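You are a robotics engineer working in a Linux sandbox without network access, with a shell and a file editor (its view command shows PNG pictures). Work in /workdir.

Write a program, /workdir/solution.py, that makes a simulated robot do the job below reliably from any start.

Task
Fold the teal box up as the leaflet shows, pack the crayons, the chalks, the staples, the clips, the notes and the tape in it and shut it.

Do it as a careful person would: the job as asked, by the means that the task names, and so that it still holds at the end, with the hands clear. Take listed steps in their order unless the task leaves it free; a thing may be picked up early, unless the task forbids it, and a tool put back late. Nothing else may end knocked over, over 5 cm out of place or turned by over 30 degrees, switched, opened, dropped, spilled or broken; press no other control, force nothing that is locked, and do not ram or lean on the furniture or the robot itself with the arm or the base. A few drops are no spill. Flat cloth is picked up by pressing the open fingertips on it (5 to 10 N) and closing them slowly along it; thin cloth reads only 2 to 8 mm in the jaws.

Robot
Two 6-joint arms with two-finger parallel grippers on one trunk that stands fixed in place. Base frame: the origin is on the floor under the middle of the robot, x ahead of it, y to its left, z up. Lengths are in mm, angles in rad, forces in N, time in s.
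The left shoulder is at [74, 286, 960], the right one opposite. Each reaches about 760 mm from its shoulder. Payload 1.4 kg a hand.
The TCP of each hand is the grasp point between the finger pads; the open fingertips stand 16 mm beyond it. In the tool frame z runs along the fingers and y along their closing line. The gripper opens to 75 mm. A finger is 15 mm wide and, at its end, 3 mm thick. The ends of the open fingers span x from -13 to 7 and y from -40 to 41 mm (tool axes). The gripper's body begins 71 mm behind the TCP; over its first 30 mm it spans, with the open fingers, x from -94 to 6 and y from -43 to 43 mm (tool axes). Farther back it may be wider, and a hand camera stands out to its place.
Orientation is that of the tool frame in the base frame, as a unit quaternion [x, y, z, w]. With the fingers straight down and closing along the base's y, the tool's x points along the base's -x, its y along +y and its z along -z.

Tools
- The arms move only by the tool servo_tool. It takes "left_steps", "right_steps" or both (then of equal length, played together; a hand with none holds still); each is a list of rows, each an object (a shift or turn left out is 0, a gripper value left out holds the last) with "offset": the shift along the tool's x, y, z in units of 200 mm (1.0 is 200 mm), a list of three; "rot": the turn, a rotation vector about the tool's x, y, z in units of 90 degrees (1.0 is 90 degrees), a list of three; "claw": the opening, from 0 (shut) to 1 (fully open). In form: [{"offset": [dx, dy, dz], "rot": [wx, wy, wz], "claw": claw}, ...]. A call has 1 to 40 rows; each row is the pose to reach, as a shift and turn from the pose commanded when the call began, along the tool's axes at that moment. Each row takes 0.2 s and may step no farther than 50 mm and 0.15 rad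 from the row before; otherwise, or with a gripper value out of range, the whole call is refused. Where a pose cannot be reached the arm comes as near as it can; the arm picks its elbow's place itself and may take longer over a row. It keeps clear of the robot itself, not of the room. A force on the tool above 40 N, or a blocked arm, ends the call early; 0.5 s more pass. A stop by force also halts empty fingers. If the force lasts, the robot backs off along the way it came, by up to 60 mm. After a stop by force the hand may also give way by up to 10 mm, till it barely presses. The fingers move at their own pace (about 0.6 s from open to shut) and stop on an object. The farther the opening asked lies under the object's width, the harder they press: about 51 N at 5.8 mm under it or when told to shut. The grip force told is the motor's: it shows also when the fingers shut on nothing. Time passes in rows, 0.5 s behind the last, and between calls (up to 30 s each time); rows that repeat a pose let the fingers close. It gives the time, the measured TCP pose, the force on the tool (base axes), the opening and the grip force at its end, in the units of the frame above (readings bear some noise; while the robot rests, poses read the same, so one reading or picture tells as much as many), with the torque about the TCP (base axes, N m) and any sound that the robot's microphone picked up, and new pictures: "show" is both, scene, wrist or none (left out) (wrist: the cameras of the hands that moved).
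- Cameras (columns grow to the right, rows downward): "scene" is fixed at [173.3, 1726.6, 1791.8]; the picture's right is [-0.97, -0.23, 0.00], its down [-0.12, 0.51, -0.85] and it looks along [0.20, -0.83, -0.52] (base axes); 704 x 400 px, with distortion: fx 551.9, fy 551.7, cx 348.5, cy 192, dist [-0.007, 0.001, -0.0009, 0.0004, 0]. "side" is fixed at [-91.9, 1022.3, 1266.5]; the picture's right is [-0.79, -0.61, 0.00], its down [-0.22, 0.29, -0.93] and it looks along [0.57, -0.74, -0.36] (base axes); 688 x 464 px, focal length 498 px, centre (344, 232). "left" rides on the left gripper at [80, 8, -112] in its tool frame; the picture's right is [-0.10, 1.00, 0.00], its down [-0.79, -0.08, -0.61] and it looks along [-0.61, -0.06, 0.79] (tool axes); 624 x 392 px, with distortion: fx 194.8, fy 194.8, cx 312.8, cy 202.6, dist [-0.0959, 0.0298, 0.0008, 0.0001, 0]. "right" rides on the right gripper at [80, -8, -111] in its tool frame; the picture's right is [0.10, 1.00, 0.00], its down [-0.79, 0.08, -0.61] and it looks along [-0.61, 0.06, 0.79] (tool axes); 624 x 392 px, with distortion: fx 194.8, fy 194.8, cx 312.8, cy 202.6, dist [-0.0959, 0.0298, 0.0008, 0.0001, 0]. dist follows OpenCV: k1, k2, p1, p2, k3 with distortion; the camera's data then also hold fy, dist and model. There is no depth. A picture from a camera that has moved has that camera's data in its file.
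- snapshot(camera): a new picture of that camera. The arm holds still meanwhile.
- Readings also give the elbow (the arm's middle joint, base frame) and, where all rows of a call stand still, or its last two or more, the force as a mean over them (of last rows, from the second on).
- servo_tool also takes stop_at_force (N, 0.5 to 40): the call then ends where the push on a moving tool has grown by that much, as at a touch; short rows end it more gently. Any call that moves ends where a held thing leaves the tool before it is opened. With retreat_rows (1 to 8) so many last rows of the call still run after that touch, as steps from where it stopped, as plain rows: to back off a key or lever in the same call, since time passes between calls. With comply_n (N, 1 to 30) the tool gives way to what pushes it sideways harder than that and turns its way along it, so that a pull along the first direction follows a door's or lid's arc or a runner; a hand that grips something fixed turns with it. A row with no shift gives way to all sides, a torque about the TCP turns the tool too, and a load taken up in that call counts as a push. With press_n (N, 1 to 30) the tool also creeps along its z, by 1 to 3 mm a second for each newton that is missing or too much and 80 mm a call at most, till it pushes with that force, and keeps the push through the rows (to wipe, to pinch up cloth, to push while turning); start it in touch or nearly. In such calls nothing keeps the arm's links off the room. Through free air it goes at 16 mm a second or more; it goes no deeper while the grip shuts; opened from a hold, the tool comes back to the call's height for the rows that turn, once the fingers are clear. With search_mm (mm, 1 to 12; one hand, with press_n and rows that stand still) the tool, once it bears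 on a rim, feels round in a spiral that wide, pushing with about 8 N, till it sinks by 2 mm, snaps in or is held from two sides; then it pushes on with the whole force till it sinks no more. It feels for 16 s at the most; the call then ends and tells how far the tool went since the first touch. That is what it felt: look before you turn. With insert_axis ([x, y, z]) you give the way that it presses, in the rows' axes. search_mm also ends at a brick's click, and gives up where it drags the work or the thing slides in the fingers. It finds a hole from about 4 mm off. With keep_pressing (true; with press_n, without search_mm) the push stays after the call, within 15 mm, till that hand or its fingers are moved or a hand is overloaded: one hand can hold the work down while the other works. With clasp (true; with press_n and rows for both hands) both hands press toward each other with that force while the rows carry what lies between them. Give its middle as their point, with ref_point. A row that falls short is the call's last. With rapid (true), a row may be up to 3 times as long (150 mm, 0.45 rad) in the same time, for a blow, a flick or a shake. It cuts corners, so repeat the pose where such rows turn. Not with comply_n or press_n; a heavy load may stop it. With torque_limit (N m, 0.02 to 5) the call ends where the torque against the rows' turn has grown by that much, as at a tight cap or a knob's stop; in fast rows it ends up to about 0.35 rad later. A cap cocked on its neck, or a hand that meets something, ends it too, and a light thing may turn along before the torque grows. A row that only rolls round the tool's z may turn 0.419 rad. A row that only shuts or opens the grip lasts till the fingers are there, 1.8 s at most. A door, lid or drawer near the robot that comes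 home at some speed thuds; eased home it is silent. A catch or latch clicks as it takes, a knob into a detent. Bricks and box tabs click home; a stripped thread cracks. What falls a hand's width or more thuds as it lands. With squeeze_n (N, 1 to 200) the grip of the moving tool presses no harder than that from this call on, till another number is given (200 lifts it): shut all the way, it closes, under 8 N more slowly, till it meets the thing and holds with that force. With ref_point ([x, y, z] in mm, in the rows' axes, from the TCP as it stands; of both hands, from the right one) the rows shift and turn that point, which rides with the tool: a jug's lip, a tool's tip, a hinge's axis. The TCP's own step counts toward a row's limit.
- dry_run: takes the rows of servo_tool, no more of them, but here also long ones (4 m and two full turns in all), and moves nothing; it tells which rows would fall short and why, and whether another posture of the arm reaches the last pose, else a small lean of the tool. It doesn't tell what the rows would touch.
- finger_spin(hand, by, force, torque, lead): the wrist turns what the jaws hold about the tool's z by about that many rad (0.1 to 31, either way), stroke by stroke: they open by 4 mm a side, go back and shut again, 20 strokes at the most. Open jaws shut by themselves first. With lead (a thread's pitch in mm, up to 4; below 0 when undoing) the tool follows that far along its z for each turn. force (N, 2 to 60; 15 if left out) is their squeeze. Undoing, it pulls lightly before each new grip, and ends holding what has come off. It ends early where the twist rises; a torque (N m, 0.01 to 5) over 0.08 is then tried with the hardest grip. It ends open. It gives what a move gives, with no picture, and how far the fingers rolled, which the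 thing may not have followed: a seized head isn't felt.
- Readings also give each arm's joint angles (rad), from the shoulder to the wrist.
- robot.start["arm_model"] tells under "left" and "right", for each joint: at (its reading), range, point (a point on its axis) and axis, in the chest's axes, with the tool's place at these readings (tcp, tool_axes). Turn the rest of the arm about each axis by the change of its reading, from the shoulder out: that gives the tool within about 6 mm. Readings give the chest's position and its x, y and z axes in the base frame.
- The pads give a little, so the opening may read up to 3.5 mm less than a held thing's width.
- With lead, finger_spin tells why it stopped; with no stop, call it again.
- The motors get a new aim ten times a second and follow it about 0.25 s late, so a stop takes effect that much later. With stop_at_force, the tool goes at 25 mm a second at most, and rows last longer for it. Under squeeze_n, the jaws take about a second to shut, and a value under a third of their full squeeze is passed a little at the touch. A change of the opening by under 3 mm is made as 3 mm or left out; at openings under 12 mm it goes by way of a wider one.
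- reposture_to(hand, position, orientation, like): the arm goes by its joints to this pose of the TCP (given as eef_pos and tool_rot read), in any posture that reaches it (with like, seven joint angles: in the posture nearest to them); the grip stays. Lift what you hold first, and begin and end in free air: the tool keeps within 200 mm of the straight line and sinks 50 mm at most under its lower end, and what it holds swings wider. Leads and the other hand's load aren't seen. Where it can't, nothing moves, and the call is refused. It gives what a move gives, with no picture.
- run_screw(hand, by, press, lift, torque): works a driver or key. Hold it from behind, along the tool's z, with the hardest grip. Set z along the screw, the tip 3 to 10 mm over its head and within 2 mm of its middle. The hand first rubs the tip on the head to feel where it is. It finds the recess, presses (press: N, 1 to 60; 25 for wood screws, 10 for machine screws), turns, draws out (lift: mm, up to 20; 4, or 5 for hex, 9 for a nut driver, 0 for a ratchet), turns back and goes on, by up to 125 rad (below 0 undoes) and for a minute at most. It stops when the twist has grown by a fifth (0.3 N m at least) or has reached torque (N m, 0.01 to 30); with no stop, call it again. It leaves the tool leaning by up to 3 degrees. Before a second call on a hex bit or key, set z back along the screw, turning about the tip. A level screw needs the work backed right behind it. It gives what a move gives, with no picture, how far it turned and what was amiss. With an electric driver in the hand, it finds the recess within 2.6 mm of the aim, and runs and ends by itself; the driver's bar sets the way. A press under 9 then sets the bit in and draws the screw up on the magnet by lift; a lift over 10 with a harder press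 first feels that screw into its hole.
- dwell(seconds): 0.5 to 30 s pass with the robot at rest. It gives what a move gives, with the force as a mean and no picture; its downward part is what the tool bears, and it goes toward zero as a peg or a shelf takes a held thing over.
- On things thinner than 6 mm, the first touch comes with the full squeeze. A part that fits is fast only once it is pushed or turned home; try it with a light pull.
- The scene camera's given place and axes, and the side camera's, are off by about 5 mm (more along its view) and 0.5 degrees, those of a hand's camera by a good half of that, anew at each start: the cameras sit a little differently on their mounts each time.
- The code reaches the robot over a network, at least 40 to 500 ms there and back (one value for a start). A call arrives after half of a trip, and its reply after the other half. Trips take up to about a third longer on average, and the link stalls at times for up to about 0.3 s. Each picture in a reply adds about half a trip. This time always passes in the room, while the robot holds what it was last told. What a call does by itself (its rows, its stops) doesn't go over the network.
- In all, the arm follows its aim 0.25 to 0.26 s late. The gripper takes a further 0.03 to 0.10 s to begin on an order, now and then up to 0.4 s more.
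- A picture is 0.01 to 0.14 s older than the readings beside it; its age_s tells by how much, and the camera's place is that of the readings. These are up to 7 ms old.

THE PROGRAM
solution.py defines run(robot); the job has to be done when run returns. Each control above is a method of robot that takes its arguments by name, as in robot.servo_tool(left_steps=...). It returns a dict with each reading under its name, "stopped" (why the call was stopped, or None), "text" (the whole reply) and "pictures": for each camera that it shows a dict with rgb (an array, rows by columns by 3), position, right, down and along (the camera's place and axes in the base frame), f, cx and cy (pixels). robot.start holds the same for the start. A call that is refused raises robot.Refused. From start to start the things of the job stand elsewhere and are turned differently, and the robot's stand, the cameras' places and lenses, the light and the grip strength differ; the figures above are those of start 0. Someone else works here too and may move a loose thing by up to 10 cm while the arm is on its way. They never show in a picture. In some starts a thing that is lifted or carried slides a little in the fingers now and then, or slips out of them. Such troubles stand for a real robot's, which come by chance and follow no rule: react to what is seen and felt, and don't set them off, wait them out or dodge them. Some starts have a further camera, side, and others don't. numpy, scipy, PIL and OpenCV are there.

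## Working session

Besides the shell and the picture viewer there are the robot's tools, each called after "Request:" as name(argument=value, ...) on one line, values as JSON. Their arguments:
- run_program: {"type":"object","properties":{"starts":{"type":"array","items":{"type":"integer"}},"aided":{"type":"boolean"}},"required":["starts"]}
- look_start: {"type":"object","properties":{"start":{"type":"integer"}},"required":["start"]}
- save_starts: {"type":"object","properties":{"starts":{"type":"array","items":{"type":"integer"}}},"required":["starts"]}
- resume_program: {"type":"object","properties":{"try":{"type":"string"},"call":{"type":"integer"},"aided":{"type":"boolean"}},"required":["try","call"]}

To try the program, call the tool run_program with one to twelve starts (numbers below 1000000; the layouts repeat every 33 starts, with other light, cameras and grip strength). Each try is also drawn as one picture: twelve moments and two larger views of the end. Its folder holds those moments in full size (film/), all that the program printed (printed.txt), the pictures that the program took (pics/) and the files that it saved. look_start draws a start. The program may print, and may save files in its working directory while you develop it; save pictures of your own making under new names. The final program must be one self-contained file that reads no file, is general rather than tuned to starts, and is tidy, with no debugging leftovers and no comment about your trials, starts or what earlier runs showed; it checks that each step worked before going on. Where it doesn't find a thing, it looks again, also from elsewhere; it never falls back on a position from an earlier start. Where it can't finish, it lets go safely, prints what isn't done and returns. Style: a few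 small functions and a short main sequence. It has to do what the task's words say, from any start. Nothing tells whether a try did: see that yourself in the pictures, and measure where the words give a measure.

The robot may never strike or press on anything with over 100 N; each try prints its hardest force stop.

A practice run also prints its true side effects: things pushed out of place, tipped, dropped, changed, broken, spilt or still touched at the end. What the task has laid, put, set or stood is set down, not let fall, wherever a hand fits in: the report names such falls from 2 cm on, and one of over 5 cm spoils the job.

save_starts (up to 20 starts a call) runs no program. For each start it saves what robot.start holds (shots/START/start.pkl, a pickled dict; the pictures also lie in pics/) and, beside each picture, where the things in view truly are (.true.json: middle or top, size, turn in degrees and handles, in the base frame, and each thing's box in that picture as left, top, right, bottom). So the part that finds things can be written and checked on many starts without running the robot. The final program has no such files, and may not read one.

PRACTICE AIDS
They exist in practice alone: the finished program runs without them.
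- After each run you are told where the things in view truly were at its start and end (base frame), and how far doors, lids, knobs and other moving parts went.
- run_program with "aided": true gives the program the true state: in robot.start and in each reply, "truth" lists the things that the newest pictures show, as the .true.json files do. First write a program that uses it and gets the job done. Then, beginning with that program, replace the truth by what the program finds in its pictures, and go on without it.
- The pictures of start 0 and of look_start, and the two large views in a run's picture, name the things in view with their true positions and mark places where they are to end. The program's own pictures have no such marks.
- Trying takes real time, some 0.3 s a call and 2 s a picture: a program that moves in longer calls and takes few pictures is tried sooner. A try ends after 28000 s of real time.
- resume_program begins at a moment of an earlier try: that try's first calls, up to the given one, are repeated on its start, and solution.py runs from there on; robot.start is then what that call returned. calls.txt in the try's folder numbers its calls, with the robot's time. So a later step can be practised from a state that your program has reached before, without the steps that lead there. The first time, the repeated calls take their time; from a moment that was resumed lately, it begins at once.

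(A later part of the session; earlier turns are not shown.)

```bash
cd /workdir && cat src/h_tray.py src/i_pack.py
```

```text
# ---------------------------------------------------------------- ears and walls

FINGERTIPS = np.array([(x, y, z) for xs, half, z in (((-7, 5), 3, 0), ((-28, 5), 8.7, -30)) for x in xs for y in (-half, half)])


def floor_points(rows):
    return np.array([(x, y, CARD) for x in (-55, 0, 55) for y in rows])


def behind_ear(job, name, yaw, angle):
    """The pose in which the shut fingertips touch the back of an ear at this angle, leaning so that they alone do."""
    side, outward = PANELS[name][:2]
    ear = job.panel(name, {name: angle, side: 90})
    ahead, hand = ear[:3, 2], pointing((0, 0, 0), yaw)
    reaches = apply(hand, FINGERTIPS) @ ahead
    hand = turn(np.cross(ahead, Z), heading([30, reaches[4:].max() - reaches[:4].max() + 2])) @ hand
    corners = apply(hand, FINGERTIPS[:4])
    middle = corners.mean(0)
    height = np.interp(angle, (0, 60), (8.5, 17)) + middle[2] - corners[:, 2].min()
    depth = ((corners - middle) @ ahead).max()
    return shift(*apply(ear, (106.5 + height) * PANELS[side][1] + 113 * outward - depth * Z) - middle) @ hand


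def ear_ways(job, name):
    """Hands for sweeping an ear.  They must touch it low down at first, or the side leans over and the ear jams."""
    yaws = range(0, 360, 20)
    poses = np.array([[behind_ear(job, name, yaw, angle) for angle in (-68, -20, 30, 90, 145)] for yaw in yaws])
    free = clearance(poses, 0, job.raised([name])).min(1)
    penalties = 60 * (1 + poses[:, :, 2, 2]).mean(1) + 2 * np.maximum(5 - free, 0)
    return Ways(yaws, poses, penalties, floor_points([-40, 40]), floor_points(-PANELS[name][1][1] * np.array([0, 42])))


def fold_ear(job, name, later=()):
    """Sweep an ear in with the shut fingertips, while the other hand holds the floor."""
    def sweep(yaw):
        start = job.angles[name]
        return [Aim(behind_ear(job, name, yaw, angle), 0, job.panel(name, {name: angle})[:3, 2] * np.clip((angle - start) / 10, 0, 1.8))
                for angle in np.linspace(start - 24, ends[0], 18)]

    def step():
        ways = ear_ways(job, name)
        arrange(job, [ways, *later], 25)
        arm, yaw = hold_floor(job, ways, sweep, 70)
        aims = job.placed(sweep(yaw))
        job.move(arm, aims + aims[-1:] * 2, step=15)
        trace(job, arm, f'ear {yaw} {job.local(arm)[:3, 2].round(1)} {job.local(arm)[:3, 0].round(1)}')
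        ends.pop(0)
        back = job.aims([behind_ear(job, name, yaw, angle) for angle in range(130, 49, -20)])
        job.move(arm, back + [Aim(shift(0, 0, 70) @ back[-1].pose)])
        park(job, arm)
        lift_off(job, job.other(arm))

    ends = [145, 151, 157, 160, 160]
    require(work_on(job, name, 66, step, 5, 160), f'the {name} would not fold')


def tipped(wall, angle):
    """The tray's pose when tipped over a wall's hinge."""
    outward = PANELS[wall][1]
    return turn(np.cross(Z, outward), angle, 74 * outward)


def tip_ways(job, wall, most):
    outward = PANELS[wall][1]
    grips, penalties = side_grips(job, outward[1] * np.array([20, 33, 46]), range(-40, 41, 10), 36)
    poses = np.array([tipped(wall, angle) for angle in np.linspace(0, most, 4)]) @ grips[:, None]
    beyond = job.raised()[(job.raised() @ outward > 120) | (job.raised()[:, 2] < 0)]
    penalties += 2 * np.maximum(12 - clearance(poses[:, -1], 0, beyond), 0) + 8 - grips[:, :3, 3] @ outward / 6
    return Ways(grips, poses, penalties, [(x, outward[1] * y, 0) for x in (-70, 70) for y in (0, 145)], down=5)


def raise_wall(job, wall, most, later=()):
    """Take the tray by a side and tip it over a wall's hinge, so that the table bends the wall up."""
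    def step():
        arrange(job, [tip_ways(job, wall, most), *later])
        arm, grip = choose(job, tip_ways(job, wall, most))
        grasp(job, arm, grip, 26, 200)
        route = [tipped(wall, angle) @ grip for angle in np.linspace(0, most, 13)]
        job.move(arm, job.aims(route + route[-1:] * 3, 0, 5))
        trace(job, arm, 'tip')
        job.move(arm, job.aims(route[::-2], 0, 2) + job.aims([grip]))
        release(job, arm, 34)

    require(work_on(job, wall, 22, step, 4), f'the {wall} would not rise')


# The front flap's way over the ears: the angles of its three creases, the hand's lean and gap, the push in and up.
# The wall is eased back before the flap comes down, so that the ears which it drove inward lie against it again.
RAISING = [(90, 20, 9, 8, 55, 8, -6), (91, 36, 9, 8, 55, 6, -8), (86, 48, 9, 8, 55, 1, -10), (86, 68, 9, 5, 55, 0, -11),
           (88, 88, 10, 0, 55, 0, -12)]
CURLING = [(91, 90, 25, 0, 44, -1, -16), (91, 85, 50, 0, 30, 0, -14), (91, 80, 80, 0, 14, 0, -10), (90, 90, 90, 0, 9, 0, -5)]
# For a flap that is bent already: the outer fingertip's y and z, the hand's lean and gap, the push in and up.
PROPPING = [(-128, 26, 35, 72, 0, 0), (-100, 28, 35, 72, 1, 0), (-78, 36, 35, 72, 9, 0), (-78, 36, 33, 50, 7, -4),
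            (-78, 35, 20, 44, 4, -10), (-79, 34, 8, 44, 1, -13)]
FLAP = ['front wall', 'wall top', 'inner wall']
HANDS = list(itertools.product((1, -1), (0, 10, 20)))        # which way round the hand is, and its lean along the wall


def behind_flap(job, hand, wall, top, fold, lean, gap):
    """The pose with the inner fingertip behind the front flap's end, at these angles of its creases."""
    flip, pitch = hand
    edge = apply(job.panel('inner wall', dict(zip(FLAP, (wall, top, fold)))), [-20 * flip, -169, 0])
    cos, sin = cos_sin(max(wall + top + fold, 100 - lean))
    tip = np.maximum(edge + 11 * np.array([0, cos, -sin]) - Y * 3 * (wall + top + fold < 190), [-np.inf, -np.inf, 0])
    return pointing(tip, 90, lean, 90 * flip) @ turn(Y, -pitch) @ shift(0, -flip * gap / 2, 0)


def before_wall(hand, y, z, lean, gap):
    """The pose with the outer fingertip at a point in front of the wall."""
    flip, pitch = hand
    return pointing([-20 * flip, y, z], 90, lean, 90 * flip) @ turn(Y, -pitch) @ shift(0, flip * gap / 2, 0)


def astride(hand, rock=0):
    """The pose with the jaws deep down on both sides of the double wall."""
    flip, pitch = hand
    return pointing([-10 * flip, -68, 16], 90, 0, 90 * flip) @ turn(Y, -pitch) @ turn(Y, -rock, -15 * Z)


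def roll_path(job, hand):
    """The aims that take the front flap from where it stands to where it is shut."""
    wall, top, fold = (job.angles[name] for name in FLAP)
    rows = [(max(wall, 30), top, fold, 10, 55, -2, 0), (max(70, wall), top + 5, fold + 4, 10, 55, 4, -1), *RAISING, *CURLING]
    aims = [Aim(behind_flap(job, hand, *row[:5]), row[4], (0, *row[5:])) for row in rows]
    propping = [Aim(before_wall(hand, *row[:4]), row[3], (0, *row[4:])) for row in PROPPING]
    return aims if top + fold < 30 else propping + aims[-len(CURLING):]


def roll_ways(job):
    rolling = np.array([[roll_path(job, hand)[index].pose for index in (0, 2, -4)] for hand in HANDS])
    held = np.array([(x, y, CARD) for x in (-45, 0, 45) for y in (30, 55)])
    return Ways(HANDS, np.hstack([rolling, rock_ways().poses]), [5 - pitch / 4 for _, pitch in HANDS],
                floor_points([-74, 55]), held, 16)


def rock_ways():
    poses = np.array([[astride(hand, -12), astride(hand, 12)] for hand in HANDS])
    return Ways(HANDS, poses, [pitch / 4 for _, pitch in HANDS], floor_points([-74, 55]), down=21)


def top_ways():
    spots = np.array([turn(Y, tilt, np.array([0, -66, 50])) @ pointing([0, -66, 50], 90, 4, roll)
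                      for tilt in range(-30, 31, 10) for roll in (0, 180)])
    return Ways(spots, spots[:, None], 60 * (1 + spots[:, 2, 2]), floor_points([-74, 0]), down=22)


def rock_in(job, arm, hand):
    """Squeeze the double wall and rock it downward, so that its tabs find their slots."""
    job.move(arm, job.aims([astride(hand)] * 6, 0), squeeze_n=24)
    rocks = [astride(hand, rock) for rock in (0, 12, -12, 12, -12, 12, -12, 0) for _ in range(3)]
    job.move(arm, job.aims(rocks, 0, 21), step=10)
    trace(job, arm, 'rocked')
    job.move(arm, job.aims([astride(hand)] * 2) + job.aims([astride(hand)] * 4 + [shift(0, 0, 90) @ astride(hand)], 50),
             squeeze_n=200)


def roll_flap(job):
    """Roll the front flap over the ears with one finger and squeeze it shut against the other."""
    arrange(job, [roll_ways(job), top_ways()], 25)
    arm, hand = hold_floor(job, roll_ways(job), lambda hand: roll_path(job, hand), 45, 21)
    job.move(job.other(arm), [Aim(None, None, job.frame[:3, :3] @ [0, -3, -21])])
    aims = job.placed(roll_path(job, hand))
    for part in (aims[:-7], aims[-7:-5], aims[-5:-4], aims[-4:-2], aims[-2:] + [aims[-1]._replace(gap=0)] * 4):
        job.move(arm, part + part[-1:], step=5, squeeze_n=200)
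        trace(job, arm, 'roll')
    if 7 < arm.opening < 12:
        job.angles.update(dict.fromkeys([*FLAP, *SIDES, 'left front ear', 'right front ear'], 90))
        job.move(arm, [Aim(None, 20)] * 3 + job.aims([astride(hand)]), step=8)
        lift_off(job, job.other(arm))
        park(job, job.other(arm))
        return rock_in(job, arm, hand)
    job.move(arm, [Aim(None, 55)] * 3 + job.aims([shift(0, -10, 90) @ astride(hand)]), step=8)
    park(job, arm)
    lift_off(job, job.other(arm))


def seat_wall(job):
    """Press the double wall down on its top."""
    arrange(job, [top_ways()])
    arm, spot = choose(job, top_ways())
    hover(job, arm, spot, 0, 80)
    press(job, arm, spot, 0, 22)
    trace(job, arm, 'top')
    job.move(arm, job.aims([spot, shift(0, 0, 80) @ spot]))


def lock_wall(job):
    """Make the double front wall and work it down till its tabs click home."""
    for _ in range(5):
        if job.angles['inner wall'] != 90:
            attempt(job, roll_flap, job)
        if job.angles['inner wall'] != 90:
            review(job, [dict(zip(FLAP, (wall, top, fold))) for wall in range(20, 96, 8)
                         for top in range(0, 91, 10) for fold in (top / 4, 45)])
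    require(job.angles['inner wall'] == 90, 'the front flap would not go over the ears')
    for _ in range(5):
        mark(job)
        seat_wall(job)
        if job.clicks:
            return
        arm, hand = choose(job, rock_ways())
        hover(job, arm, astride(hand), 40)
        job.move(arm, job.aims([astride(hand)]), step=8)
        rock_in(job, arm, hand)
    raise Failed('the front wall would not lock')
# ---------------------------------------------------------------- packing

AWKWARD = 35                                                 # the cost of a grip beyond which a thing is drawn near first


def slot_of(job, name):
    """Where a thing goes in the box: on the floor, or on the other one of its stack if that is packed."""
    stack = THINGS[name].stack
    below = sum(thing.size[2] for other, thing in THINGS.items() if thing.stack == stack and other not in job.things)
    return np.array([stack, 10, CARD + below])


def grips_on(name):
    """Grips across a thing's width, in its frame, with the lowest corner of the fingertips on what it stands on."""
    yaws = range(0, 360, {'tape': 30, 'notes': 90}.get(name, 180))
    hands = np.array([pointing((0, 0, 0), yaw, pitch) for yaw in yaws for pitch in range(-20, 41, 10)])
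    tips = hands[:, :3, 2] * [8, 8, 0] - Z * spots_at(hands, FINGERTIPS[:4])[..., 2].min(1)[:, None]
    return np.array([shift(*tip) @ hand for tip, hand in zip(tips, hands)]), np.repeat(yaws, len(hands) // len(yaws))


def reaching(job, arm, name, hands, gap):
    """The cost for an arm of coming down to each of these poses in a thing's frame."""
    frame = job.things[name]
    others = [apply(inv(frame) @ job.things[other], corners_of(other)) for other in job.things if other != name]
    room = np.minimum(arm.room(frame @ hands), arm.room(frame @ shift(0, 0, 60) @ hands))
    free = clearance(hands, gap, np.vstack([*others, -Z * 1e3]))
    return strain(room) + 3 * intrusion(job, frame @ hands) + 8 * np.maximum(8 - free, 0) + 15 * (1 + hands[:, 2, 2])


def pack_ways(job, name):
    """The ways to take a thing from where it lies to its slot: the grip on it and its frame in the box."""
    (grips, yaws), width = grips_on(name), THINGS[name].size[1]
    options = [(grip, shift(*slot_of(job, name)) @ turn(Z, way - yaw)) for way in (90, -90) for grip, yaw in zip(grips, yaws)]
    poses = np.array([[shift(0, 0, height) @ slot @ grip for height in (3, 70)] for grip, slot in options])
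    fetching = np.tile([reaching(job, arm, name, grips, width + 24) for arm in job.arms], 2)
    free = clearance(poses, width + 6, job.raised()).min(1)
    return Ways(options, poses, fetching + 8 * np.maximum(4 - free, 0), floor_points([-60, 60]))


def level_of(job, frame):
    return BOARD if on_map(job.clearing, frame[None, :3, 3])[0] == 0 else TABLE


def seek(job, name):
    """Look for a thing all over the table."""
    for _ in range(2):
        frame = locate(survey(job), name, BOARD)
        if frame is not None:
            job.things[name] = frame
            return
    raise Failed(f'the {name} could not be found')


def sight(job, arm, name, grip):
    """Hover over a thing, looking till it stays put; tells whether it is about where it was thought to be."""
    for _ in range(3):
        known = job.things[name]
        job.travel(arm, known @ shift(0, 0, 60) @ grip, JAWS)
        seen = locate([job.picture(arm)], name, level_of(job, known))
        if seen is None:
            seek(job, name)
            return False
        period = {'tape': 1, 'notes': 90}.get(name, 180)
        twist = (place_of(seen)[2] - place_of(known)[2] + period / 2) % period - period / 2
        job.things[name] = pose(known[:3, :3], seen[:3, 3]) @ turn(Z, twist)
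        distance, angle = apart(known, job.things[name])
        if distance > 45 or angle > 20 or distance < 10:
            return distance < 10 and angle <= 20
    return False


def draw_near(job, name):
    """Press on a thing that lies too far off to be gripped, and slide it toward the near part of its board."""
    frame, top = job.things[name], Z * THINGS[name].size[2]
    arm = min(job.arms, key=lambda arm: norm(arm.shoulder - frame[:3, 3]))
    inward = unit((arm.shoulder - frame[:3, 3]) * [1, 1, 0])
    pull = (job.board + 80 * inward - frame[:3, 3]) * [1, 1, 0] if frame[2, 3] == BOARD else 80 * inward
    hands = inv(frame) @ np.array([pointing(frame[:3, 3] + top + 5 * inward, heading(-inward), pitch, roll)
                                   for pitch in range(10, 61, 5) for roll in (0, 90, -90)])
    hand = hands[reaching(job, arm, name, hands, 0).argmin()]
    park(job, job.other(arm))
    if sight(job, arm, name, hand):
        spot, moved = job.things[name] @ hand, shift(*pull * min(1, 90 / norm(pull)))
        job.move(arm, [Aim(shift(0, 0, 14) @ spot, 0)] * 3, step=12, squeeze_n=200)
        job.move(arm, [Aim(shift(0, 0, -3) @ spot), Aim(spot, 0, -7 * Z)], step=1.5)
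        job.move(arm, [Aim(moved @ spot, 0, 3 * unit(pull) - 7 * Z), Aim(None, 0, -7 * Z)], step=8)
        trace(job, arm, 'drawn')
        job.things[name] = moved @ job.things[name]
        lift_off(job, arm)


def take(job, arm, name, grip):
    """Feel for what the thing stands on with the open fingertips, grip it and lift it."""
    width, spot = THINGS[name].size[1], job.things[name] @ grip
    job.move(arm, [Aim(shift(0, 0, 35) @ spot, min(width + 24, JAWS)), Aim(shift(0, 0, 10) @ spot)], step=12, squeeze_n=200)
    job.move(arm, [Aim(shift(0, 0, -7) @ spot, None, -2 * Z)], step=1.5)
    spot = shift(0, 0, (arm.tip() - spot)[2, 3] + 4.5) @ spot
    trace(job, arm, f'touch {(arm.tip() - job.things[name] @ grip)[:3, 3]}')
    job.move(arm, [Aim(spot)] * 2 + [Aim(spot, 0)] * 6, squeeze_n=GRIP)
    arm.load = name
    if job.holds(arm):
        job.move(arm, [Aim(shift(0, 0, 30) @ spot)], step=8)
    else:
        job.move(arm, [Aim(None, min(width + 24, JAWS))] * 4, squeeze_n=200)
        arm.load = None


def put(job, arm, grip, slot):
    """Set the held thing down in its slot, unless it is lost on the way."""
    hover(job, arm, slot @ grip, None, 70)
    if job.holds(arm):
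        job.move(arm, job.aims([shift(0, 0, 10) @ slot @ grip]), step=10)
        job.move(arm, job.aims([shift(0, 0, -3) @ slot @ grip], down=1.5), step=1.5)
        trace(job, arm, f'set {(job.local(arm) - slot @ grip)[:3, 3]}')
        here, gap, arm.load = shift(0, 0, (arm.tip() - arm.goal)[2, 3] + 1) @ arm.goal, arm.opening + 8, None
        job.move(arm, [Aim(here, gap)] * 4 + [Aim(shift(0, 0, 70) @ here)], step=10, squeeze_n=200)


def is_packed(job, arm, name):
    """Whether the thing is seen lying in the box."""
    slot = slot_of(job, name)
    for height, roll in ((90, 0), (130, 50), (130, -50)):
        job.travel(arm, job.frame @ job.from_shoulder(arm, np.add(slot, Z * height), 10, roll), JAWS)
        view = job.picture(arm)
        spots = [apply(inv(job.frame), view.on_plane(patch, TABLE + slot[2] + 18)) for patch in patches(view, name)]
        if any((abs(spot.mean(0))[:2] < [90, 55]).all() and np.ptp(spot, axis=0).max() > 25 for spot in spots):
            return True
    return False


def pack(job, name):
    """Fetch a thing and set it down in the box."""
    for index in range(9):
        if pack_ways(job, name).penalties.min() > AWKWARD and index % 4 < 3:
            attempt(job, draw_near, job, name)
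            continue
        arrange(job, [pack_ways(job, name), lid_ways(job)], 60)
        arm, (grip, slot) = choose(job, pack_ways(job, name))
        if sight(job, arm, name, grip):
            attempt(job, take, job, arm, name, grip)
        if arm.load:
            for _ in range(3):
                if job.holds(arm):
                    attempt(job, put, job, arm, shift(0, 0, 2.5) @ grip, slot)
            require(not job.holds(arm), f'the {name} could not be set down')
            arm.load = None
            if is_packed(job, arm, name):
                del job.things[name]
                return mark(job)
    raise Failed(f'the {name} could not be packed')
```

```bash
cd /workdir && cat src/j_lid.py src/k_main.py src/z_dev.py dbg.py mock.py mockall.py
```

```text
# ---------------------------------------------------------------- the lid

# One hand is hooked over the lid's hinge: its leading fingertip lies on the lid, the other behind the back wall.
AJAR, HOOK_LEAN, LID_HINGE = 67, 33, np.array([0, 74, 46.3])
# The angles of the back wall and the lid, the fingertip's reach from the lid's hinge, and its push forward and down.
RISING = [(60, 4, 82, 2, -0.3), (75, 6, 68, 3.2, 2), (88, 8, 54, 4.4, 4), (90, 15, 52, 5.5, 4)]


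def on_lid(job, hand, wall, lid, reach, forward=0, down=0):
    """The aim at which the hook touches the lid at these angles; while the lid leans back, the finger meets its edge."""
    hand = turn(X, 0.85 * max(lid - AJAR, 0)) @ hand
    span, frame = hand[:3, 1] * np.sign(hand[1, 1]), job.panel('lid', {'back wall': wall, 'lid': lid})
    slope = max(np.arctan2(-hand[:3, 2] @ frame[:3, 2], -hand[:3, 2] @ frame[:3, 1]) + 0.2, 0)
    tip = apply(frame, [0, 253 - (134 - reach) * np.cos(slope), (reach - 134) * np.sin(slope)])
    gap = min((reach * cos_sin(max(lid, AJAR))[1] + 5) / span[1], JAWS) * np.interp(wall, (45, 75), (0, 1))
    return Aim(shift(*tip + span * gap / 2) @ hand, gap, (0, -forward, -down))


def lid_path(job, hand):
    """The aims that bring the back wall up and start the lid on its way over."""
    wall, lid = job.angles['back wall'], job.angles['lid']
    rows = [(row[0], max(row[1], lid), *row[2:]) for row in RISING if row[0] > wall + 10 or row[0] == 90]
    reach = np.interp(wall + lid, (60, 90), (82, 52))
    return [on_lid(job, hand, *row) for row in [(wall - 8, lid, reach), (wall + 8, lid + 1, reach, 0.5, -0.5), *rows]]


def felt_lid(job, arm):
    """The lid's angle and the hook's reach, going by where the leading fingertip is."""
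    _, y, z = min((apply(job.local(arm), side * Y * arm.opening / 2) - LID_HINGE for side in (1, -1)), key=lambda tip: tip[1])
    return heading([z, -y]) + 1.5, np.hypot(y, z)


def at_front(jaws, y, z, back=0, down=0, gap=45):
    """The aim with the upper fingertip at a point before the box, the lower one 17 mm farther out."""
    up = jaws[:3, 1] * np.sign(jaws[2, 1])
    return Aim(shift(*[0, y, z] - up * gap / 2) @ pose(jaws[:3, :3]), gap, (0, back, -down))


def lid_ways(job):
    """Hooks for one hand; the other first holds the front wall in its jaws and then pushes the tuck."""
    hands = [turn(Y, tilt) @ pointing((0, 0, 0), -90, HOOK_LEAN, roll) for tilt in (-15, 0, 15) for roll in (-90, 90)]
    poses = np.array([[on_lid(job, hand, *row).pose for row in ((25, 0, 82), (75, 6, 68), (90, 90, 52), (90, AJAR, 52))]
                      for hand in hands])
    fronts = [[at_front(pointing((0, 0, 0), 90, lean, roll) @ turn(Y, tilt), y, z, gap=gap).pose
               for y, z, lean, gap in ((-71, 48, 58, 15), (-105, 95, 68, 45), (-59, 56, 68, 45))]
              for tilt in (-20, -10, 0, 10, 20) for roll in (-90, 90)]
    return Ways(hands, poses, 60 * abs(poses[:, 0, 0, 2]) ** 2, floor_points([-60, 50]), np.array(fronts), 12)


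def lower_lid(job, arm, hand, grip):
    """Bring the lid over till it is nearly ajar while the other hand holds the front wall; gives the hook's aims."""
    def hook(lid, forward, down):
        return job.placed([on_lid(job, hand, 90, lid, reach, forward, down)])

    holder = job.other(arm)
    hover(job, holder, grip, 15)
    press(job, holder, grip, 15, 14)
    leaving = job.aims([grip, shift(0, -8, 5) @ grip, shift(0, -40, 8) @ grip])
    job.move(holder, [Aim(None, None, job.frame[:3, :3] @ [0, 6, -15])], step=3)
    job.travel(arm, job.frame @ lid_path(job, hand)[0].pose @ shift(0, 0, -60), 0)
    measure(job, arm, job.picture(arm))
    job.move(arm, job.placed(lid_path(job, hand)), step=10)
    lid, reach = max(job.angles['lid'], 15), 52
    for down in (6.5, 9, 11):
        trace(job, arm, f'hook {np.round(felt_lid(job, arm))}')
        if felt_lid(job, arm)[1] > 60:
            job.move(arm, hook(lid, 5.5, down), step=5)
    reach = np.clip(felt_lid(job, arm)[1], 44, 64)
    force = (310 if lid < 30 else 150) / reach
    job.move(arm, [hook(angle, *np.multiply(force, cos_sin(angle)))[0] for angle in np.linspace(lid + 8, AJAR - 6, 5)], step=8)
    trace(job, arm, f'hook {np.round(felt_lid(job, arm))} {(arm.tip() - arm.goal)[:3, 3] @ job.frame[:3, :3]}')
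    job.move(holder, leaving, step=15)
    return hook


def see_tuck(job, arm):
    """Find the tuck's edge against the dark inside: the box's frame as this arm sees it, and the lid's angle or None."""
    view, angles = job.picture(arm), {**job.angles, 'back wall': 90, 'lid': AJAR}
    frame = fit_box(view, job.frame, angles, {}, (16, 8, 4), job.local(arm)[:3, 3], 1, ['lid'])[0]

    def contrast(lid):
        tuck = inv(view.pose) @ frame @ job.panel('tuck', {'back wall': 90, 'lid': lid})
        pixels, normals = view.outline(apply(tuck, [(x, 294, 0) for x in range(-80, 81, 5)]), tuck[:3, 0], tuck[:3, 1])
        inner, outer = (sample(view.tint, pixels + step * normals) for step in (-2.5, 2.5))
        return np.average((inner - outer) / (abs(inner) + abs(outer) + 5), weights=sample(view.clear, pixels, 0) + 0.01)

    lid = max(range(45, 78), key=contrast)
    trace(job, arm, f'edge {lid} {contrast(lid):.2f} {(inv(job.frame) @ frame)[:3, 3]}')
    return frame, lid if contrast(lid) > 0.35 else None


def push_tuck(job, arm, hook, jaws, frame, lid):
    """Bend the tuck in with the other hand's upper fingertip and lower it behind the front wall; tells whether it is in."""
    def both(fronts, *hooked):
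        aims = [Aim(frame @ local, gap, frame[:3, :3] @ push) for local, gap, push in (at_front(jaws, *row) for row in fronts)]
        job.play({pusher: pusher.line(aims, 3), **({arm: arm.line(hook(*hooked), 2.5)} if hooked else {})})
        trace(job, pusher, f'tuck {(pusher.tip() - pusher.goal)[:3, 3] @ frame[:3, :3]} {np.round(felt_lid(job, arm))}')
        return (pusher.tip() - pusher.goal)[:3, 3] @ frame[:3, :3]

    pusher, felt = job.other(arm), felt_lid(job, arm)[0]
    _, y, z = apply(job.panel('tuck', {'back wall': 90, 'lid': lid}), [0, 283, 0])
    height = min(z - 6, 73)
    both([(y - 10, z + 1), (y, z, 2, 0.5)])
    both([((y - 58) / 2, (z + height) / 2, 6, 1), (-58, height, 11, 1)], felt + max(AJAR - lid, 0), 7, 4.5)
    lag = both([(-58, 60, 11, 3)], felt + 75 - lid, 8, 8)
    inside = lag[1] > -9 and lag[2] < 9
    if inside:
        both([(-60, 56, 9, 1)], felt + 80 - lid, 7, 11)
    both([(-63, 57, 3), (-82, 62)], *((felt + 82 - lid, 4, 11) if inside else (felt + AJAR - lid, 2, 3)))
    return inside


def tuck_in(job, arm, hook, jaws):
    """Set the lid just ajar by eye and push the tuck in; tells whether that worked."""
    pusher, aimed = job.other(arm), AJAR - 6
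    for _ in range(6):
        job.move(pusher, job.placed([at_front(jaws, -105, 95)]), step=15)
        frame, lid = see_tuck(job, pusher)
        lid = lid or felt_lid(job, arm)[0]
        if 60 <= lid <= 71 and push_tuck(job, arm, hook, jaws, frame, lid):
            return True
        aimed = aimed + AJAR - 1 - lid if not 60 <= lid <= 71 else AJAR - 8
        job.move(arm, hook(aimed, 2.4, 4.4), step=4)
    return False


def close_once(job):
    """Lower the lid and tuck it in; then press it home and keep it so while its creases settle."""
    obstacles = job.raised(FLAP, {'back wall': 90, 'lid': 55})
    arm, hand, (grip, jaws, _) = choose_pair(job, lid_ways(job), lambda hand: lid_path(job, hand), obstacles)
    hook = lower_lid(job, arm, hand, grip)
    inside = tuck_in(job, arm, hook, jaws)
    job.move(job.other(arm), job.placed([at_front(jaws, -115, 80), at_front(jaws, -125, 130)]), step=15)
    if inside:
        job.move(arm, hook(88, 3, 22) + hook(94, 3, 22) * 4, step=3)
        job.wait(20)
        trace(job, arm, 'home')
    job.move(arm, [Aim(), Aim(shift(0, 0, 8) @ arm.goal), Aim(shift(0, 25, 160) @ arm.goal)], step=10)


def press_lid(job):
    """Press a lid whose tuck is in down on its front part, and keep it so while its creases settle."""
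    spots = np.array([pointing([0, -40, 48], yaw, pitch) for yaw in range(0, 360, 30) for pitch in (5, 20)])
    arm, spot = choose(job, Ways(spots, spots[:, None], 60 * (1 + spots[:, 2, 2]), floor_points([-60, 50]), down=14))
    hover(job, arm, spot, 0, 110)
    job.move(arm, job.aims([shift(0, 0, 40) @ spot]) + job.aims([shift(0, 0, 12) @ spot], down=3), step=5)
    press(job, arm, spot, 0, 14)
    job.wait(30)
    lift_off(job, arm)


def shut_lid(job):
    """Shut the lid, and see that it stays down."""
    for _ in range(5):
        if job.angles['lid'] + job.angles['back wall'] > 150:
            attempt(job, press_lid, job)
        else:
            arrange(job, [lid_ways(job)], 35)
            attempt(job, close_once, job)
        job.wait(10)
        tuck = min(job.angles['tuck'], 70) - 4
        review(job, [{'lid': lid, 'back wall': wall, 'tuck': tuck} for lid in range(6, 61, 6) for wall in range(30, 73, 6)]
               + [{'lid': lid, 'back wall': 88, 'tuck': 90} for lid in (74, 80, 86, 92)])
        if job.angles['lid'] + job.angles['back wall'] > 172:
            return
    raise Failed('the lid would not stay shut')
# ---------------------------------------------------------------- the job

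def get_bearings(job):
    """Find the blank, learn the arms' errors on it, map the table and find the things to pack."""
    find_blank(job)
    if not any(calibrate(job) for _ in range(3)):
        raise Failed('the box could not be measured')
    views = survey(job)
    map_table(job, views)
    job.things = {name: locate(views, name, BOARD) for name in THINGS}
    for name in THINGS:
        if job.things[name] is None:
            seek(job, name)
    job.board = np.mean([frame[:3, 3] for frame in job.things.values()], 0)


def fold_sides(job):
    """Raise the side that is easier to reach, as a handle for moving the box, and crease both till they stand."""
    for attempt in range(4):
        sides = sorted(SIDES, key=lambda name: costs(job, crease_ways(job, name), job.frame[None]).min())
        if any(job.angles[name] > 50 for name in SIDES) or crease(job, sides[attempt % 2], 51, tries=4):
            break
    for name in sorted(SIDES, key=job.angles.get, reverse=True):
        crease(job, name, 51)
        crease(job, name, 92, tries=3)
        require(job.angles[name] > 82, f'the {name} would not stand')


def fold_front(job):
    for name in ('left front ear', 'right front ear'):
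        fold_ear(job, name)
    raise_wall(job, 'front wall', 70, [roll_ways(job)])


def fold_back(job):
    for name in ('left back ear', 'right back ear'):
        fold_ear(job, name)
    for name, wanted, later in (('left wing', 91, ['right wing', 'tuck']), ('right wing', 91, ['tuck']), ('tuck', 62, [])):
        crease(job, name, 51, later)
        crease(job, name, wanted, later, 4)
        require(job.angles[name] > wanted - 7, f'the {name} would not fold')
    raise_wall(job, 'back wall', 76)


def pack_all(job):
    """Pack the things, the easiest first, with the box where the lid can be shut too."""
    steps = [lid_ways(job)] + [ways for ways in (pack_ways(job, name) for name in job.things) if ways.penalties.min() < AWKWARD]
    arrange(job, steps, 40, len(steps))
    while job.things:
        pack(job, min(job.things, key=lambda name: max(costs(job, pack_ways(job, name), job.frame[None]).min(), 20)))


def persist(job, step):
    """Do a step, taking it up again where a move was cut short."""
    for _ in range(4):
        try:
            return step(job)
        except (Stopped, job.robot.Refused):
            recover(job)
    raise Failed('the arms were stopped again and again')


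def run(robot):
    job = Job(robot)
    steps = {'finding the box and the things': get_bearings, 'folding the sides': fold_sides,
             'raising the front': fold_front, 'locking the front wall': lock_wall,
             'folding the back and the flaps of the lid': fold_back, 'packing': pack_all, 'shutting the lid': shut_lid}
    try:
        for title in list(steps):
            persist(job, steps[title])
            del steps[title]
        print('The box is folded, packed and shut.')
    except Failed as trouble:
        print(f'Given up, as {trouble}. Not done: {"; ".join(steps)}.')
        recover(job)
    for arm in job.arms:
        with contextlib.suppress(Stopped):
            park(job, arm)
def trace(*args):
    pass


def mark(*args):
    pass
from sol import *
import sol
np.set_printoptions(precision=1,suppress=True,linewidth=200)
def overlay(v,frame,angles,sc=1.5,text=''):
    im=np.ascontiguousarray(cv2.resize(np.clip(v.rgb*1.5*(.7+.3*v.clear[...,None]),0,255).astype(np.uint8),None,fx=sc,fy=sc,interpolation=cv2.INTER_CUBIC)[:,:,::-1])
    for u in visible_rim(v,inv(v.pose)@frame@panel_frames(angles))[2]: cv2.circle(im,tuple(np.int32(((u+.5)*sc-.5)*8)),8,(0,0,255),-1,cv2.LINE_AA,3)
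    cv2.putText(im,text,(5,20),0,.7,(0,255,255),2); return im
import pickle,time,sys
class Proxy:
    """counts calls, keeps truth"""
    def __init__(s,rb,n=0,T=None): s.rb=rb; s.start=rb.start; s.Refused=rb.Refused; s.n=n; s.T=T or {}; s.fresh={}; s.note(rb.start)
    def note(s,r):
        s.r=r
        if r.get('truth'): s.fresh={t['name'].replace('teal box ',''):t for t in r['truth']}; s.T.update(s.fresh)
    def __getattr__(s,f):
        def call(**k):
            r=getattr(s.rb,f)(**k); s.n+=1; s.note(r)
            ex=[l for l in r['text'].split('\n') if l and not l.startswith(('left_','right_','chest','time_s','left joints','right joints','stops so far'))]
            if f=='servo_tool' and (ex or r['stopped']): print('  !',s.n,[e[:150] for e in ex])
            return r
        return call
    def ang(s):
        b=s.fresh.get('teal box'); sh=lambda k:''.join(w[0] for w in k.split()) if ' ' in k else k
        return ' '.join(f"{sh(k)}:{t['now']:.0f}" for k,t in s.fresh.items() if abs(t.get('now',0))>=1)+(f" box {b['centre'][0]:.0f},{b['centre'][1]:.0f},{b['centre'][2]:.0f} {b['yaw']:.0f} t{b['tilt']:.0f}" if b else '')
View.__getstate__=lambda s:{k:v for k,v in s.__dict__.items() if k in('pose','focal','centre','dist','clear')}
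Job.__getstate__=lambda s:{k:v for k,v in s.__dict__.items() if k!='robot'}
SH=lambda k:''.join(w[0] for w in k.split()) if ' ' in k else k
_fit=sol.fit_box; LAST={}
def fit_box_(*a,**k):
    r=_fit(*a,**k); LAST[id(r[0])]=r; return r
sol.fit_box=fit_box_
_measure=sol.measure
def measure_(job,arm,view,*a,**k):
    before=job.frame; LAST.clear(); res=_measure(job,arm,view,*a,**k); ok=res is not None; rb=job.robot; r=LAST.get(id(job.frame)) or list(LAST.values())[-1]
    p=arm.tip()[:3,3]; d=apply(job.frame@inv(before),p)-p
    if VERB[0] or not ok: print(f"{rb.n} see{arm.name[0]} {'ok' if ok else 'BAD'} {r[3]:.2f}/{np.divide(*Coverage(view,r[0],r[1]).mismatch(r[1])):.2f} d{d}",*[f'{SH(k)}:{v:.0f}' for k,v in r[1].items() if abs(v)>2],'|',rb.ang())
    cv2.imwrite(f'k_{rb.n:03d}_{arm.name}.jpg',overlay(view,r[0],r[1],1,f'{rb.n} see')); pickle.dump((view.pose,np.packbits(view.clear),before,r,dict(rb.T),arm.tip()),open(f'm_{rb.n:03d}.pkl','wb'))
    return res
sol.measure=measure=measure_; VERB=[1]
def keep(rb,cam,tag):
    r=rb.snapshot(camera=cam); im=np.ascontiguousarray(np.clip(r['pictures'][cam]['rgb'][:,:,::-1]*1.5,0,255).astype(np.uint8)); cv2.putText(im,f'{rb.n} {tag}',(5,20),0,.7,(0,255,255),2); cv2.imwrite(f'k_{rb.n:03d}_{cam}.jpg',im)
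def trace(job,arm,tag,cam=None):
    if job is None or arm is None: return print('  ',tag)
    rb=job.robot
    if tag.startswith(('choose','arrange')): return print('  ',arm.name,tag)
    if TRACE[0]: keep(rb,cam or arm.name,tag)
    print(rb.n,tag,arm.name[0],job.local(arm)[:3,3],'F',arm.force@job.frame[:3,:3],'o',arm.opening,rb.ang() if TRACE[0] else '')
sol.trace=trace; TRACE=[1]
def mark(job,tag=''):
    rb=job.robot; pickle.dump((job,rb.n,rb.T),open(f'st_{rb.n}.pkl','wb')); print(f'== {rb.n} {tag}')
sol.mark=mark
def begin(robot,src=None):
    if not src: return Job(Proxy(robot))
    job,n,T=pickle.load(open(f'/workdir/runs/{src[0]}/st_{src[1]}.pkl','rb')); job.robot=Proxy(robot,n,T)
    if getattr(job,'airspace',None) is None: stub_map(job,283,(545,-195,40),(700,330))
    job.__dict__.setdefault('things',{}); job.__dict__.setdefault('packed',[])
    if type(robot).__name__=='Mock': robot.sync(job)
    return job

def lag(job,arm,tag=''):
    arm.note(job.robot.dwell(seconds=0.5)); a,b=arm.tip(),arm.tip(arm.joints); print(job.robot.n,'lag',tag,arm.name,(a-b)[:3,3],np.degrees(rotvec(a[:3,:3]@b[:3,:3].T)))

def stub_map(job,edge,board,leaf):
    g=np.dstack([*np.mgrid[:250,:350]*4+MAP_CORNER[:,None,None],np.zeros((250,350))])
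    q=apply(inv(on_table(*board)),g); bad=(abs(q[...,0])<105)&(abs(q[...,1])<130)|(g[...,0]>leaf[0])&(g[...,1]>leaf[1])
    job.edge=edge; job.clearing=cv2.distanceTransform(np.uint8(~bad),cv2.DIST_L2,5)*4
    job.airspace=cv2.distanceTransform(np.uint8(~((g[...,0]>leaf[0])&(g[...,1]>leaf[1]))),cv2.DIST_L2,5)*4

def full(robot,src=None,steps=None):
    """whole job with a log file; prints a short summary"""
    import builtins,traceback,io
    out=sys.stdout; sys.stdout=log=open('log.txt','w',buffering=1); notes=[]; t0=time.time()
    def wrapstep(name):
        f=getattr(sol,name)
        def g(job,*a,**k):
            n=job.robot.n; print(f'#### {n} {name}',*[x for x in a if isinstance(x,str)]); r=f(job,*a,**k)
            if name in TOP: notes.append(f'{name[:9]}:{job.robot.n}'); mark(job,name)
            return r
        setattr(sol,name,g)
    TOP=('get_bearings','fold_sides','fold_front','lock_wall','fold_back','pack_all','shut_lid')
    for name in TOP+('crease','fold_ear','raise_wall','pack','recover','seek','roll_flap','lower_lid'): wrapstep(name)
    try:
        if src or steps:
            job=begin(robot,src); job.__dict__.setdefault('clicks',0)
            for st in steps: sol.persist(job,getattr(sol,st) if isinstance(st,str) else st)
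        else: sol.run(Proxy(robot))
    except Exception: traceback.print_exc(file=log)
    sys.stdout=out; log.close(); L=open('log.txt').read().split('\n')
    print(*notes,f'{time.time()-t0:.0f}s stops',sum('stopped in' in l for l in L),'BAD',sum(' BAD ' in l for l in L)); print(L[-2][:200])
"""kinematic stand-in for smoke tests"""
from dbg import *
import dv,copy
class Mock:
    class Refused(Exception): pass
    def __init__(s,n,state=None):
        s.start=pickle.load(open(f'/workdir/shots/{n}/start.pkl','rb')); s.A={h:Arm(s.start,h) for h in ('left','right')}
        b=dv.truth(n)['teal box']; s.B=on_table(*b['centre'][:2],b['yaw']); s.ang={k:0 for k in NAMES}; s.start['truth']=list(dv.truth(n).values()); s.rows=0; s.rays=None
    def reply(s,pics={}):
        r={'text':'','stopped':None,'pictures':pics}
        for h,a in s.A.items():
            r.update({h+'_joint angles':np.insert(a.read,2,0),h+'_opening':a.opening,h+'_wrist_force':[0,0,0],h+'_torque':[0,0,0],h+'_gripper_force':0,h+'_eef_pos':a.command[:3,3],h+'_tool_rot':Rotation.from_matrix(a.command[:3,:3]).as_quat()})
        return r
    def servo_tool(s,left_steps=None,right_steps=None,**k):
        for h,R in (('left',left_steps),('right',right_steps)):
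            if not R: continue
            a=s.A[h]; assert len(R)<=40; P=a.command; s.rows+=len(R)
            for r in R:
                T=a.command@pose(rot(np.array(r['rot'])*np.pi/2),np.array(r['offset'])*200); d,g=apart(P,T); assert d<=50 and g<=8.59,(d,g); assert 0<=r['claw']<=1; P=T; q=a.solve((P@shift(0,0,16))[None])[0][0]; a.read=np.clip(a.read,q-STICTION,q+STICTION)
            a.command=P; a.opening=max(R[-1]['claw']*75,getattr(s,'width',2.5))
        return s.reply()
    def sync(s,job):
        s.job=job; s.B=job.frame; s.ang=dict(job.angles); s.A={a.name:copy.deepcopy(a) for a in job.arms}
    def reposture_to(s,**k): return s.reply()
    def dwell(s,seconds): return s.reply()
    def snapshot(s,camera):
        p=dict(s.start['pictures'][camera])
        if camera in s.A:
            a=s.A[camera]; T=a.tip()@a.mount; p.update(position=T[:3,3],right=T[:3,0],down=T[:3,1],along=T[:3,2])
        v=View(p); H,W=v.teal.shape; px=np.mgrid[:H:2,:W:2].reshape(2,-1).T[:,::-1]
        d,t=cast(inv(v.pose)@s.B@panel_frames(s.ang),v.rays(px)); im=np.where(t[:,None],[25,85,85],np.where(d[:,None]<1e8,[60,45,30],110)).reshape(H//2,W//2,3)
        p['rgb']=cv2.resize(im.astype(np.uint8),(W,H),interpolation=cv2.INTER_NEAREST); return {'text':'','stopped':None,'pictures':{camera:p}}
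def oracle(job,arm,guesses=({},),patient=True):
    job.travel(arm,viewpoint(job,arm,guesses,[]))
    if 'lid' in guesses[0]: job.angles.update({'lid':90,'back wall':88,'tuck':90})
    for k in list(guesses[0])[:1]:
        if k=='lid': break
        a=job.angles[k]; job.angles[k]=78 if 'ear' in k else 45 if k in('back wall','lid') else 32 if k=='front wall' else 22 if a<8 else 65 if a<50 else 94
        if 'side' in k and job.angles[k]>80:
            for e in ('front','back'): job.angles[k.split()[0]+f' {e} ear']=-44
def fast():
    import dbg
    sol.measure=dbg.measure=lambda *a,**k:np.zeros(1); sol.examine=oracle; TRACE[0]=0; sol.Rig.picture=lambda s,a:None; sol.mark=dbg.mark=lambda *a:None
    sol.is_packed=lambda *a:True; sol.sight=lambda j,a,n,g:[j.travel(a,j.things[n]@shift(0,0,60)@g,75),setattr(j.robot.rb,'width',THINGS[n].size[1]-1)]; put=sol.put; sol.put=lambda j,*a:[put(j,*a),setattr(j.robot.rb,'width',2.5)]
if __name__=='__main__':
    fast()
    import solution,os; os.makedirs('/tmp/m',exist_ok=True); os.chdir('/tmp/m'); m=Mock(int(sys.argv[1])); solution.run(m); print('rows',m.rows)
"""planner check on layouts with the kinematic mock"""
from mock import *
import mock,io,contextlib,os
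fast()
def prep(n):
    m=Mock(n); job=begin(m); job.frame=m.B; T=dv.truth(n)
    job.things={k:shift(*T[k]['centre'][:2],BOARD)@turn(Z,T[k]['yaw']) for k in THINGS if k in T}
    job.board=np.mean([f[:3,3] for f in job.things.values()],0); o=T.get('order board') or {'centre':np.mean([T[k]['centre'] for k in THINGS if k in T],0),'yaw':T['crayons']['yaw']}; v=View(m.start['pictures']['scene'])
    try: e=EDGES[n]
    except: map_table(job,[v]); e=job.edge
    stub_map(job,e,(*o['centre'][:2],o['yaw']),(e+345,380))
    return m,job
EDGES={4:188,9:340,14:145,28:285,30:330,29:288,3:305,1:250}
if __name__=='__main__':
  os.makedirs('/tmp/m',exist_ok=True); os.chdir('/tmp/m')
  for n in map(int,sys.argv[1:]):
    m,job=prep(n); T0=time.process_time(); out=[f'{n} e{job.edge:.0f} {place_of(job.frame).round()}']
    def tr(j,a,tag,*k):
        if tag.startswith('choose hold'): 
            w=tag.split(); out.append(f'{a.name[0].upper()}{w[-7]}({w[-5]},{w[-3]},{w[-1]})')
        elif tag=='drawn': out.append('drawn')
        elif tag.startswith('choose way'): pass
        elif tag.startswith('choose'): out.append(a.name[0]+tag.split()[1])
        elif tag.startswith('arrange'): out.append('>'+','.join(tag.split('[')[1].replace(']','').replace('.','').split())+'='+','.join(tag.split('[')[2].split(']')[0].replace('.','').split())+'x'*tag.split('hops')[1].count('),')+f'@{time.process_time()-T0:.0f}')
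    sol.trace=tr; sol.is_shut=lambda *a:True
    rk=sol.rock_in
    def rock(j,*a): j.clicks=2; rk(j,*a); j.robot.rb.width=2.5
    sol.rock_in=rock
    for st in (fold_sides,fold_front,lock_wall,fold_back,pack_all,shut_lid):
        pickle.dump(job,open(f'/tmp/m/job_{n}_{st.__name__}.pkl','wb')); out.append('|'); m.width=8.7 if st is lock_wall else 2.5; t0=time.process_time()
        try: st(job)
        except Exception as e:
            import traceback; out.append(traceback.format_exc()[-600:]); break
    sol.rock_in=rk
    print(*out,'rows',m.rows,flush=True)
```

```bash
cd /workdir && ls runs | tail -30 && for d in runs/089*; do echo $d; tail -n 3 $d/printed.txt; done; cat ed.py lg.py mk.py harness.py
```

```text
084_start1
084_start2
085_start0
085_start1
085_start4
085_start8
085_start9
086_start1
086_start2
086_start8
087_start0
087_start1
087_start2
087_start3
087_start5
087_start8
088_start1
088_start2
088_start8
089_start0
089_start1
089_start14
089_start17
089_start28
089_start3
089_start30
089_start4
089_start5
089_start9
090_start2
runs/089_start0
04:16:52
get_beari:46 fold_side:204 fold_fron:296 lock_wall:333 3078s stops 5 BAD 10
#### 730 recover
runs/089_start1
04:15:20
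get_beari:46 fold_side:258 fold_fron:350 2062s stops 6 BAD 4
#### 449 recover
runs/089_start14
04:16:59
get_beari:46 fold_side:224 fold_fron:316 1963s stops 0 BAD 23
#### 434 recover
runs/089_start17
04:15:33
get_beari:46 fold_side:183 fold_fron:256 lock_wall:363 2201s stops 4 BAD 0
#### 494 recover
runs/089_start28
04:18:41
370s stops 0 BAD 9
#### 81 recover
runs/089_start3
04:15:29
get_beari:46 fold_side:174 fold_fron:267 lock_wall:310 fold_back:703 pack_all:838 4568s stops 1 BAD 2
#### 970 recover
runs/089_start30
04:15:22
get_beari:46 fold_side:186 fold_fron:275 2094s stops 5 BAD 0
#### 457 recover
runs/089_start4
04:17:07
get_beari:46 fold_side:247 fold_fron:358 lock_wall:395 3528s stops 1 BAD 11
#### 872 recover
runs/089_start5
04:18:41
get_beari:46 fold_side:256 fold_fron:364 lock_wall:404 fold_back:771 4108s stops 2 BAD 0
#### 1130 recover
runs/089_start9
04:16:35
get_beari:46 fold_side:248 fold_fron:367 lock_wall:435 fold_back:783 pack_all:993 5006s stops 1 BAD 13
#### 1145 recover
def sub(f,a,b,n=1):
    f='/workdir/src/'+f; s=open(f).read(); assert s.count(a)>=1,(f,a); assert n==0 or s.count(a)==1,('many',a); open(f,'w').write(s.replace(a,b))
def swap(f,start,end,new):
    f='/workdir/src/'+f; s=open(f).read(); a=s.index(start); b=s.index(end,a+1) if end else len(s); open(f,'w').write(s[:a]+new+s[b:])
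"""lg.py RUN from to : compact view of a log"""
import sys,re,glob
f=glob.glob(f'/workdir/runs/{sys.argv[1]}/log.txt')[0]; a=int(sys.argv[2]) if len(sys.argv)>2 else 0; b=int(sys.argv[3]) if len(sys.argv)>3 else 9999; n=0; full=len(sys.argv)>4
for l in open(f):
    l=l.rstrip(); m=re.match(r'(?:== |#### |  ! )?(\d+) ',l)
    if m: n=int(m[1])
    if not a<=n<=b or l.startswith('== '): continue
    if ' see' in l and ' ok ' in l and not full:
        d=[float(x) for x in re.search(r'd\[(.*?)\]',l)[1].split()]
        est,tr=l.split(']')[1].split('|'); E=dict(x.split(':') for x in est.split()); T=dict(x.split(':') for x in tr.replace('llw','lw').replace('rlw','rw').replace('lf:','tuck:').split() if ':' in x)
        off=[f'{k}:{E.get(k,0)}/{v}' for k,v in T.items() if abs(float(E.get(k,0))-float(v))>5]
        l=f"{l.split(' d[')[0]} d{round(sum(x*x for x in d)**.5)} {' '.join(off)}"
    l=re.sub(r'\b\w+:(89|90|91)\b ?','',l) if not full else l
    l=l.replace('the force on the tool passed its limit at','F').replace('(the readings are from after the stop); the commanded pose is now the mea','')
    print(re.sub(r' +',' ',l)[:170])
import glob
open('/workdir/sol.py','w').write('\n\n'.join(open(f).read() for f in sorted(glob.glob('/workdir/src/[a-z]_*.py'))))
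import os; os.environ["OMP_NUM_THREADS"]=os.environ["OPENBLAS_NUM_THREADS"]="1"
import sys; sys.path.insert(0,'/workdir')
from dbg import *
def run(robot): full(robot)
```

```bash
cd /workdir && cat dry5.py | head -60; ls runs/088_start1; grep -h "robot's body" runs/08[5-9]*/log.txt | cut -c1-260 | head -40; grep -c "robot's body" runs/08[5-9]*/log.txt
```

```text
from dry4 import *
init=[(0,0,0,0,48),(1,0,0,-160,30),(1,0,0,-70,35),(1,0,0,0,45),(2,0,0,-50,42),(2,-74,0,0,32),(2,20,0,0,32),(3,-44,0,-145,32),(3,85,0,-140,14),(3,45,0,-120,14),
 (3,-80,35,-85,19),(3,-80,-35,-85,19),(3,-5,35,-85,19),(3,-5,-35,-85,19),(3,0,42,-8,10),(3,0,-42,-8,10),(3,-30,45,-40,12),(3,-30,-45,-40,12)]
b,d=fit(init,15); pickle.dump(b,open('dry5.pkl','wb'))
for i in np.argsort(-d*hit)[:6]:
    a,bb=(FA[i],FB[i]); print(d[i].round(),S[i][4],(inv(a[3])@bb[3])[:3,3],(inv(bb[3])@a[3])[:3,3],(inv(a[2])@bb[2])[:3,3],(inv(bb[2])@a[2])[:3,3])
calls.txt
dry.pkl
film
film.png
pics
printed.txt
solution.py
  ! 81 ["left hand out of reach, approached as far as the arm can: row 4 (row 4: the arm would meet the robot's body; short by 9.0 mm and 0.105 rad)"]
  ! 55 ["left hand out of reach, approached as far as the arm can: row 2 (row 2: the arm would meet the robot's body; short by 13.0 mm and 0.105 rad)"]
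  ! 68 ["left hand out of reach, approached as far as the arm can: row 16 (row 16: the arm would meet the robot's body; short by 11.0 mm and 0.087 rad)"]
  ! 81 ["left hand out of reach, approached as far as the arm can: row 17 (row 17: the arm would meet the robot's body; short by 11.0 mm and 0.07 rad)"]
  ! 97 ["left hand out of reach, approached as far as the arm can: row 18 (row 18: the arm would meet the robot's body; short by 5.0 mm and 0.087 rad)"]
  ! 316 ["left hand out of reach, approached as far as the arm can: row 7 (row 7: the arm would meet the robot's body; short by 12.0 mm and 0.052 rad)"]
  ! 676 ["left hand out of reach, approached as far as the arm can: row 19 (row 19: the arm would meet the robot's body; short by 10.0 mm and 0.017 rad)"]
  ! 678 ["left hand out of reach, approached as far as the arm can: row 1 (row 1: the arm would meet the robot's body; short by 29.0 mm and 0.035 rad)"]
  ! 679 ["left hand out of reach, approached as far as the arm can: row 2 (row 2: the arm would meet the robot's body; short by 13.0 mm and 0.14 rad)"]
  ! 699 ["left hand out of reach, approached as far as the arm can: row 6 (row 6: the arm would meet the robot's body; short by 11.0 mm and 0.017 rad)"]
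  ! 345 ["left hand out of reach, approached as far as the arm can: row 16 (row 16: the arm would meet the robot's body; short by 9.0 mm and 0.087 rad)"]
  ! 354 ["left hand out of reach, approached as far as the arm can: row 14 (row 14: the arm would meet the robot's body; short by 13.0 mm and 0.122 rad)"]
  ! 311 ["left hand out of reach, approached as far as the arm can: row 16 (row 16: the arm would meet the robot's body; short by 8.0 mm and 0.087 rad)"]
  ! 831 ["left hand out of reach, approached as far as the arm can: row 16 (row 16: the arm would meet the robot's body; short by 27.0 mm and 0.087 rad)"]
  ! 854 ["left hand out of reach, approached as far as the arm can: row 9 (row 9: the arm would meet the robot's body; short by 7.0 mm and 0.035 rad)"]
  ! 865 ["left hand out of reach, approached as far as the arm can: row 3 (row 3: the arm would meet the robot's body; short by 14.0 mm and 0.052 rad)"]
  ! 870 ["left hand out of reach, approached as far as the arm can: row 17 (row 17: the arm would meet the robot's body; short by 17.0 mm and 0.122 rad)"]
runs/085_start0/log.txt:0
runs/085_start1/log.txt:0
runs/085_start4/log.txt:1
runs/085_start8/log.txt:4
runs/085_start9/log.txt:0
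runs/087_start0/log.txt:0
runs/087_start1/log.txt:1
runs/087_start2/log.txt:0
runs/087_start3/log.txt:0
runs/087_start5/log.txt:0
runs/087_start8/log.txt:0
runs/089_start0/log.txt:4
runs/089_start1/log.txt:2
runs/089_start14/log.txt:1
runs/089_start17/log.txt:0
runs/089_start28/log.txt:0
runs/089_start3/log.txt:0
runs/089_start30/log.txt:0
runs/089_start4/log.txt:4
runs/089_start5/log.txt:0
runs/089_start9/log.txt:0
```

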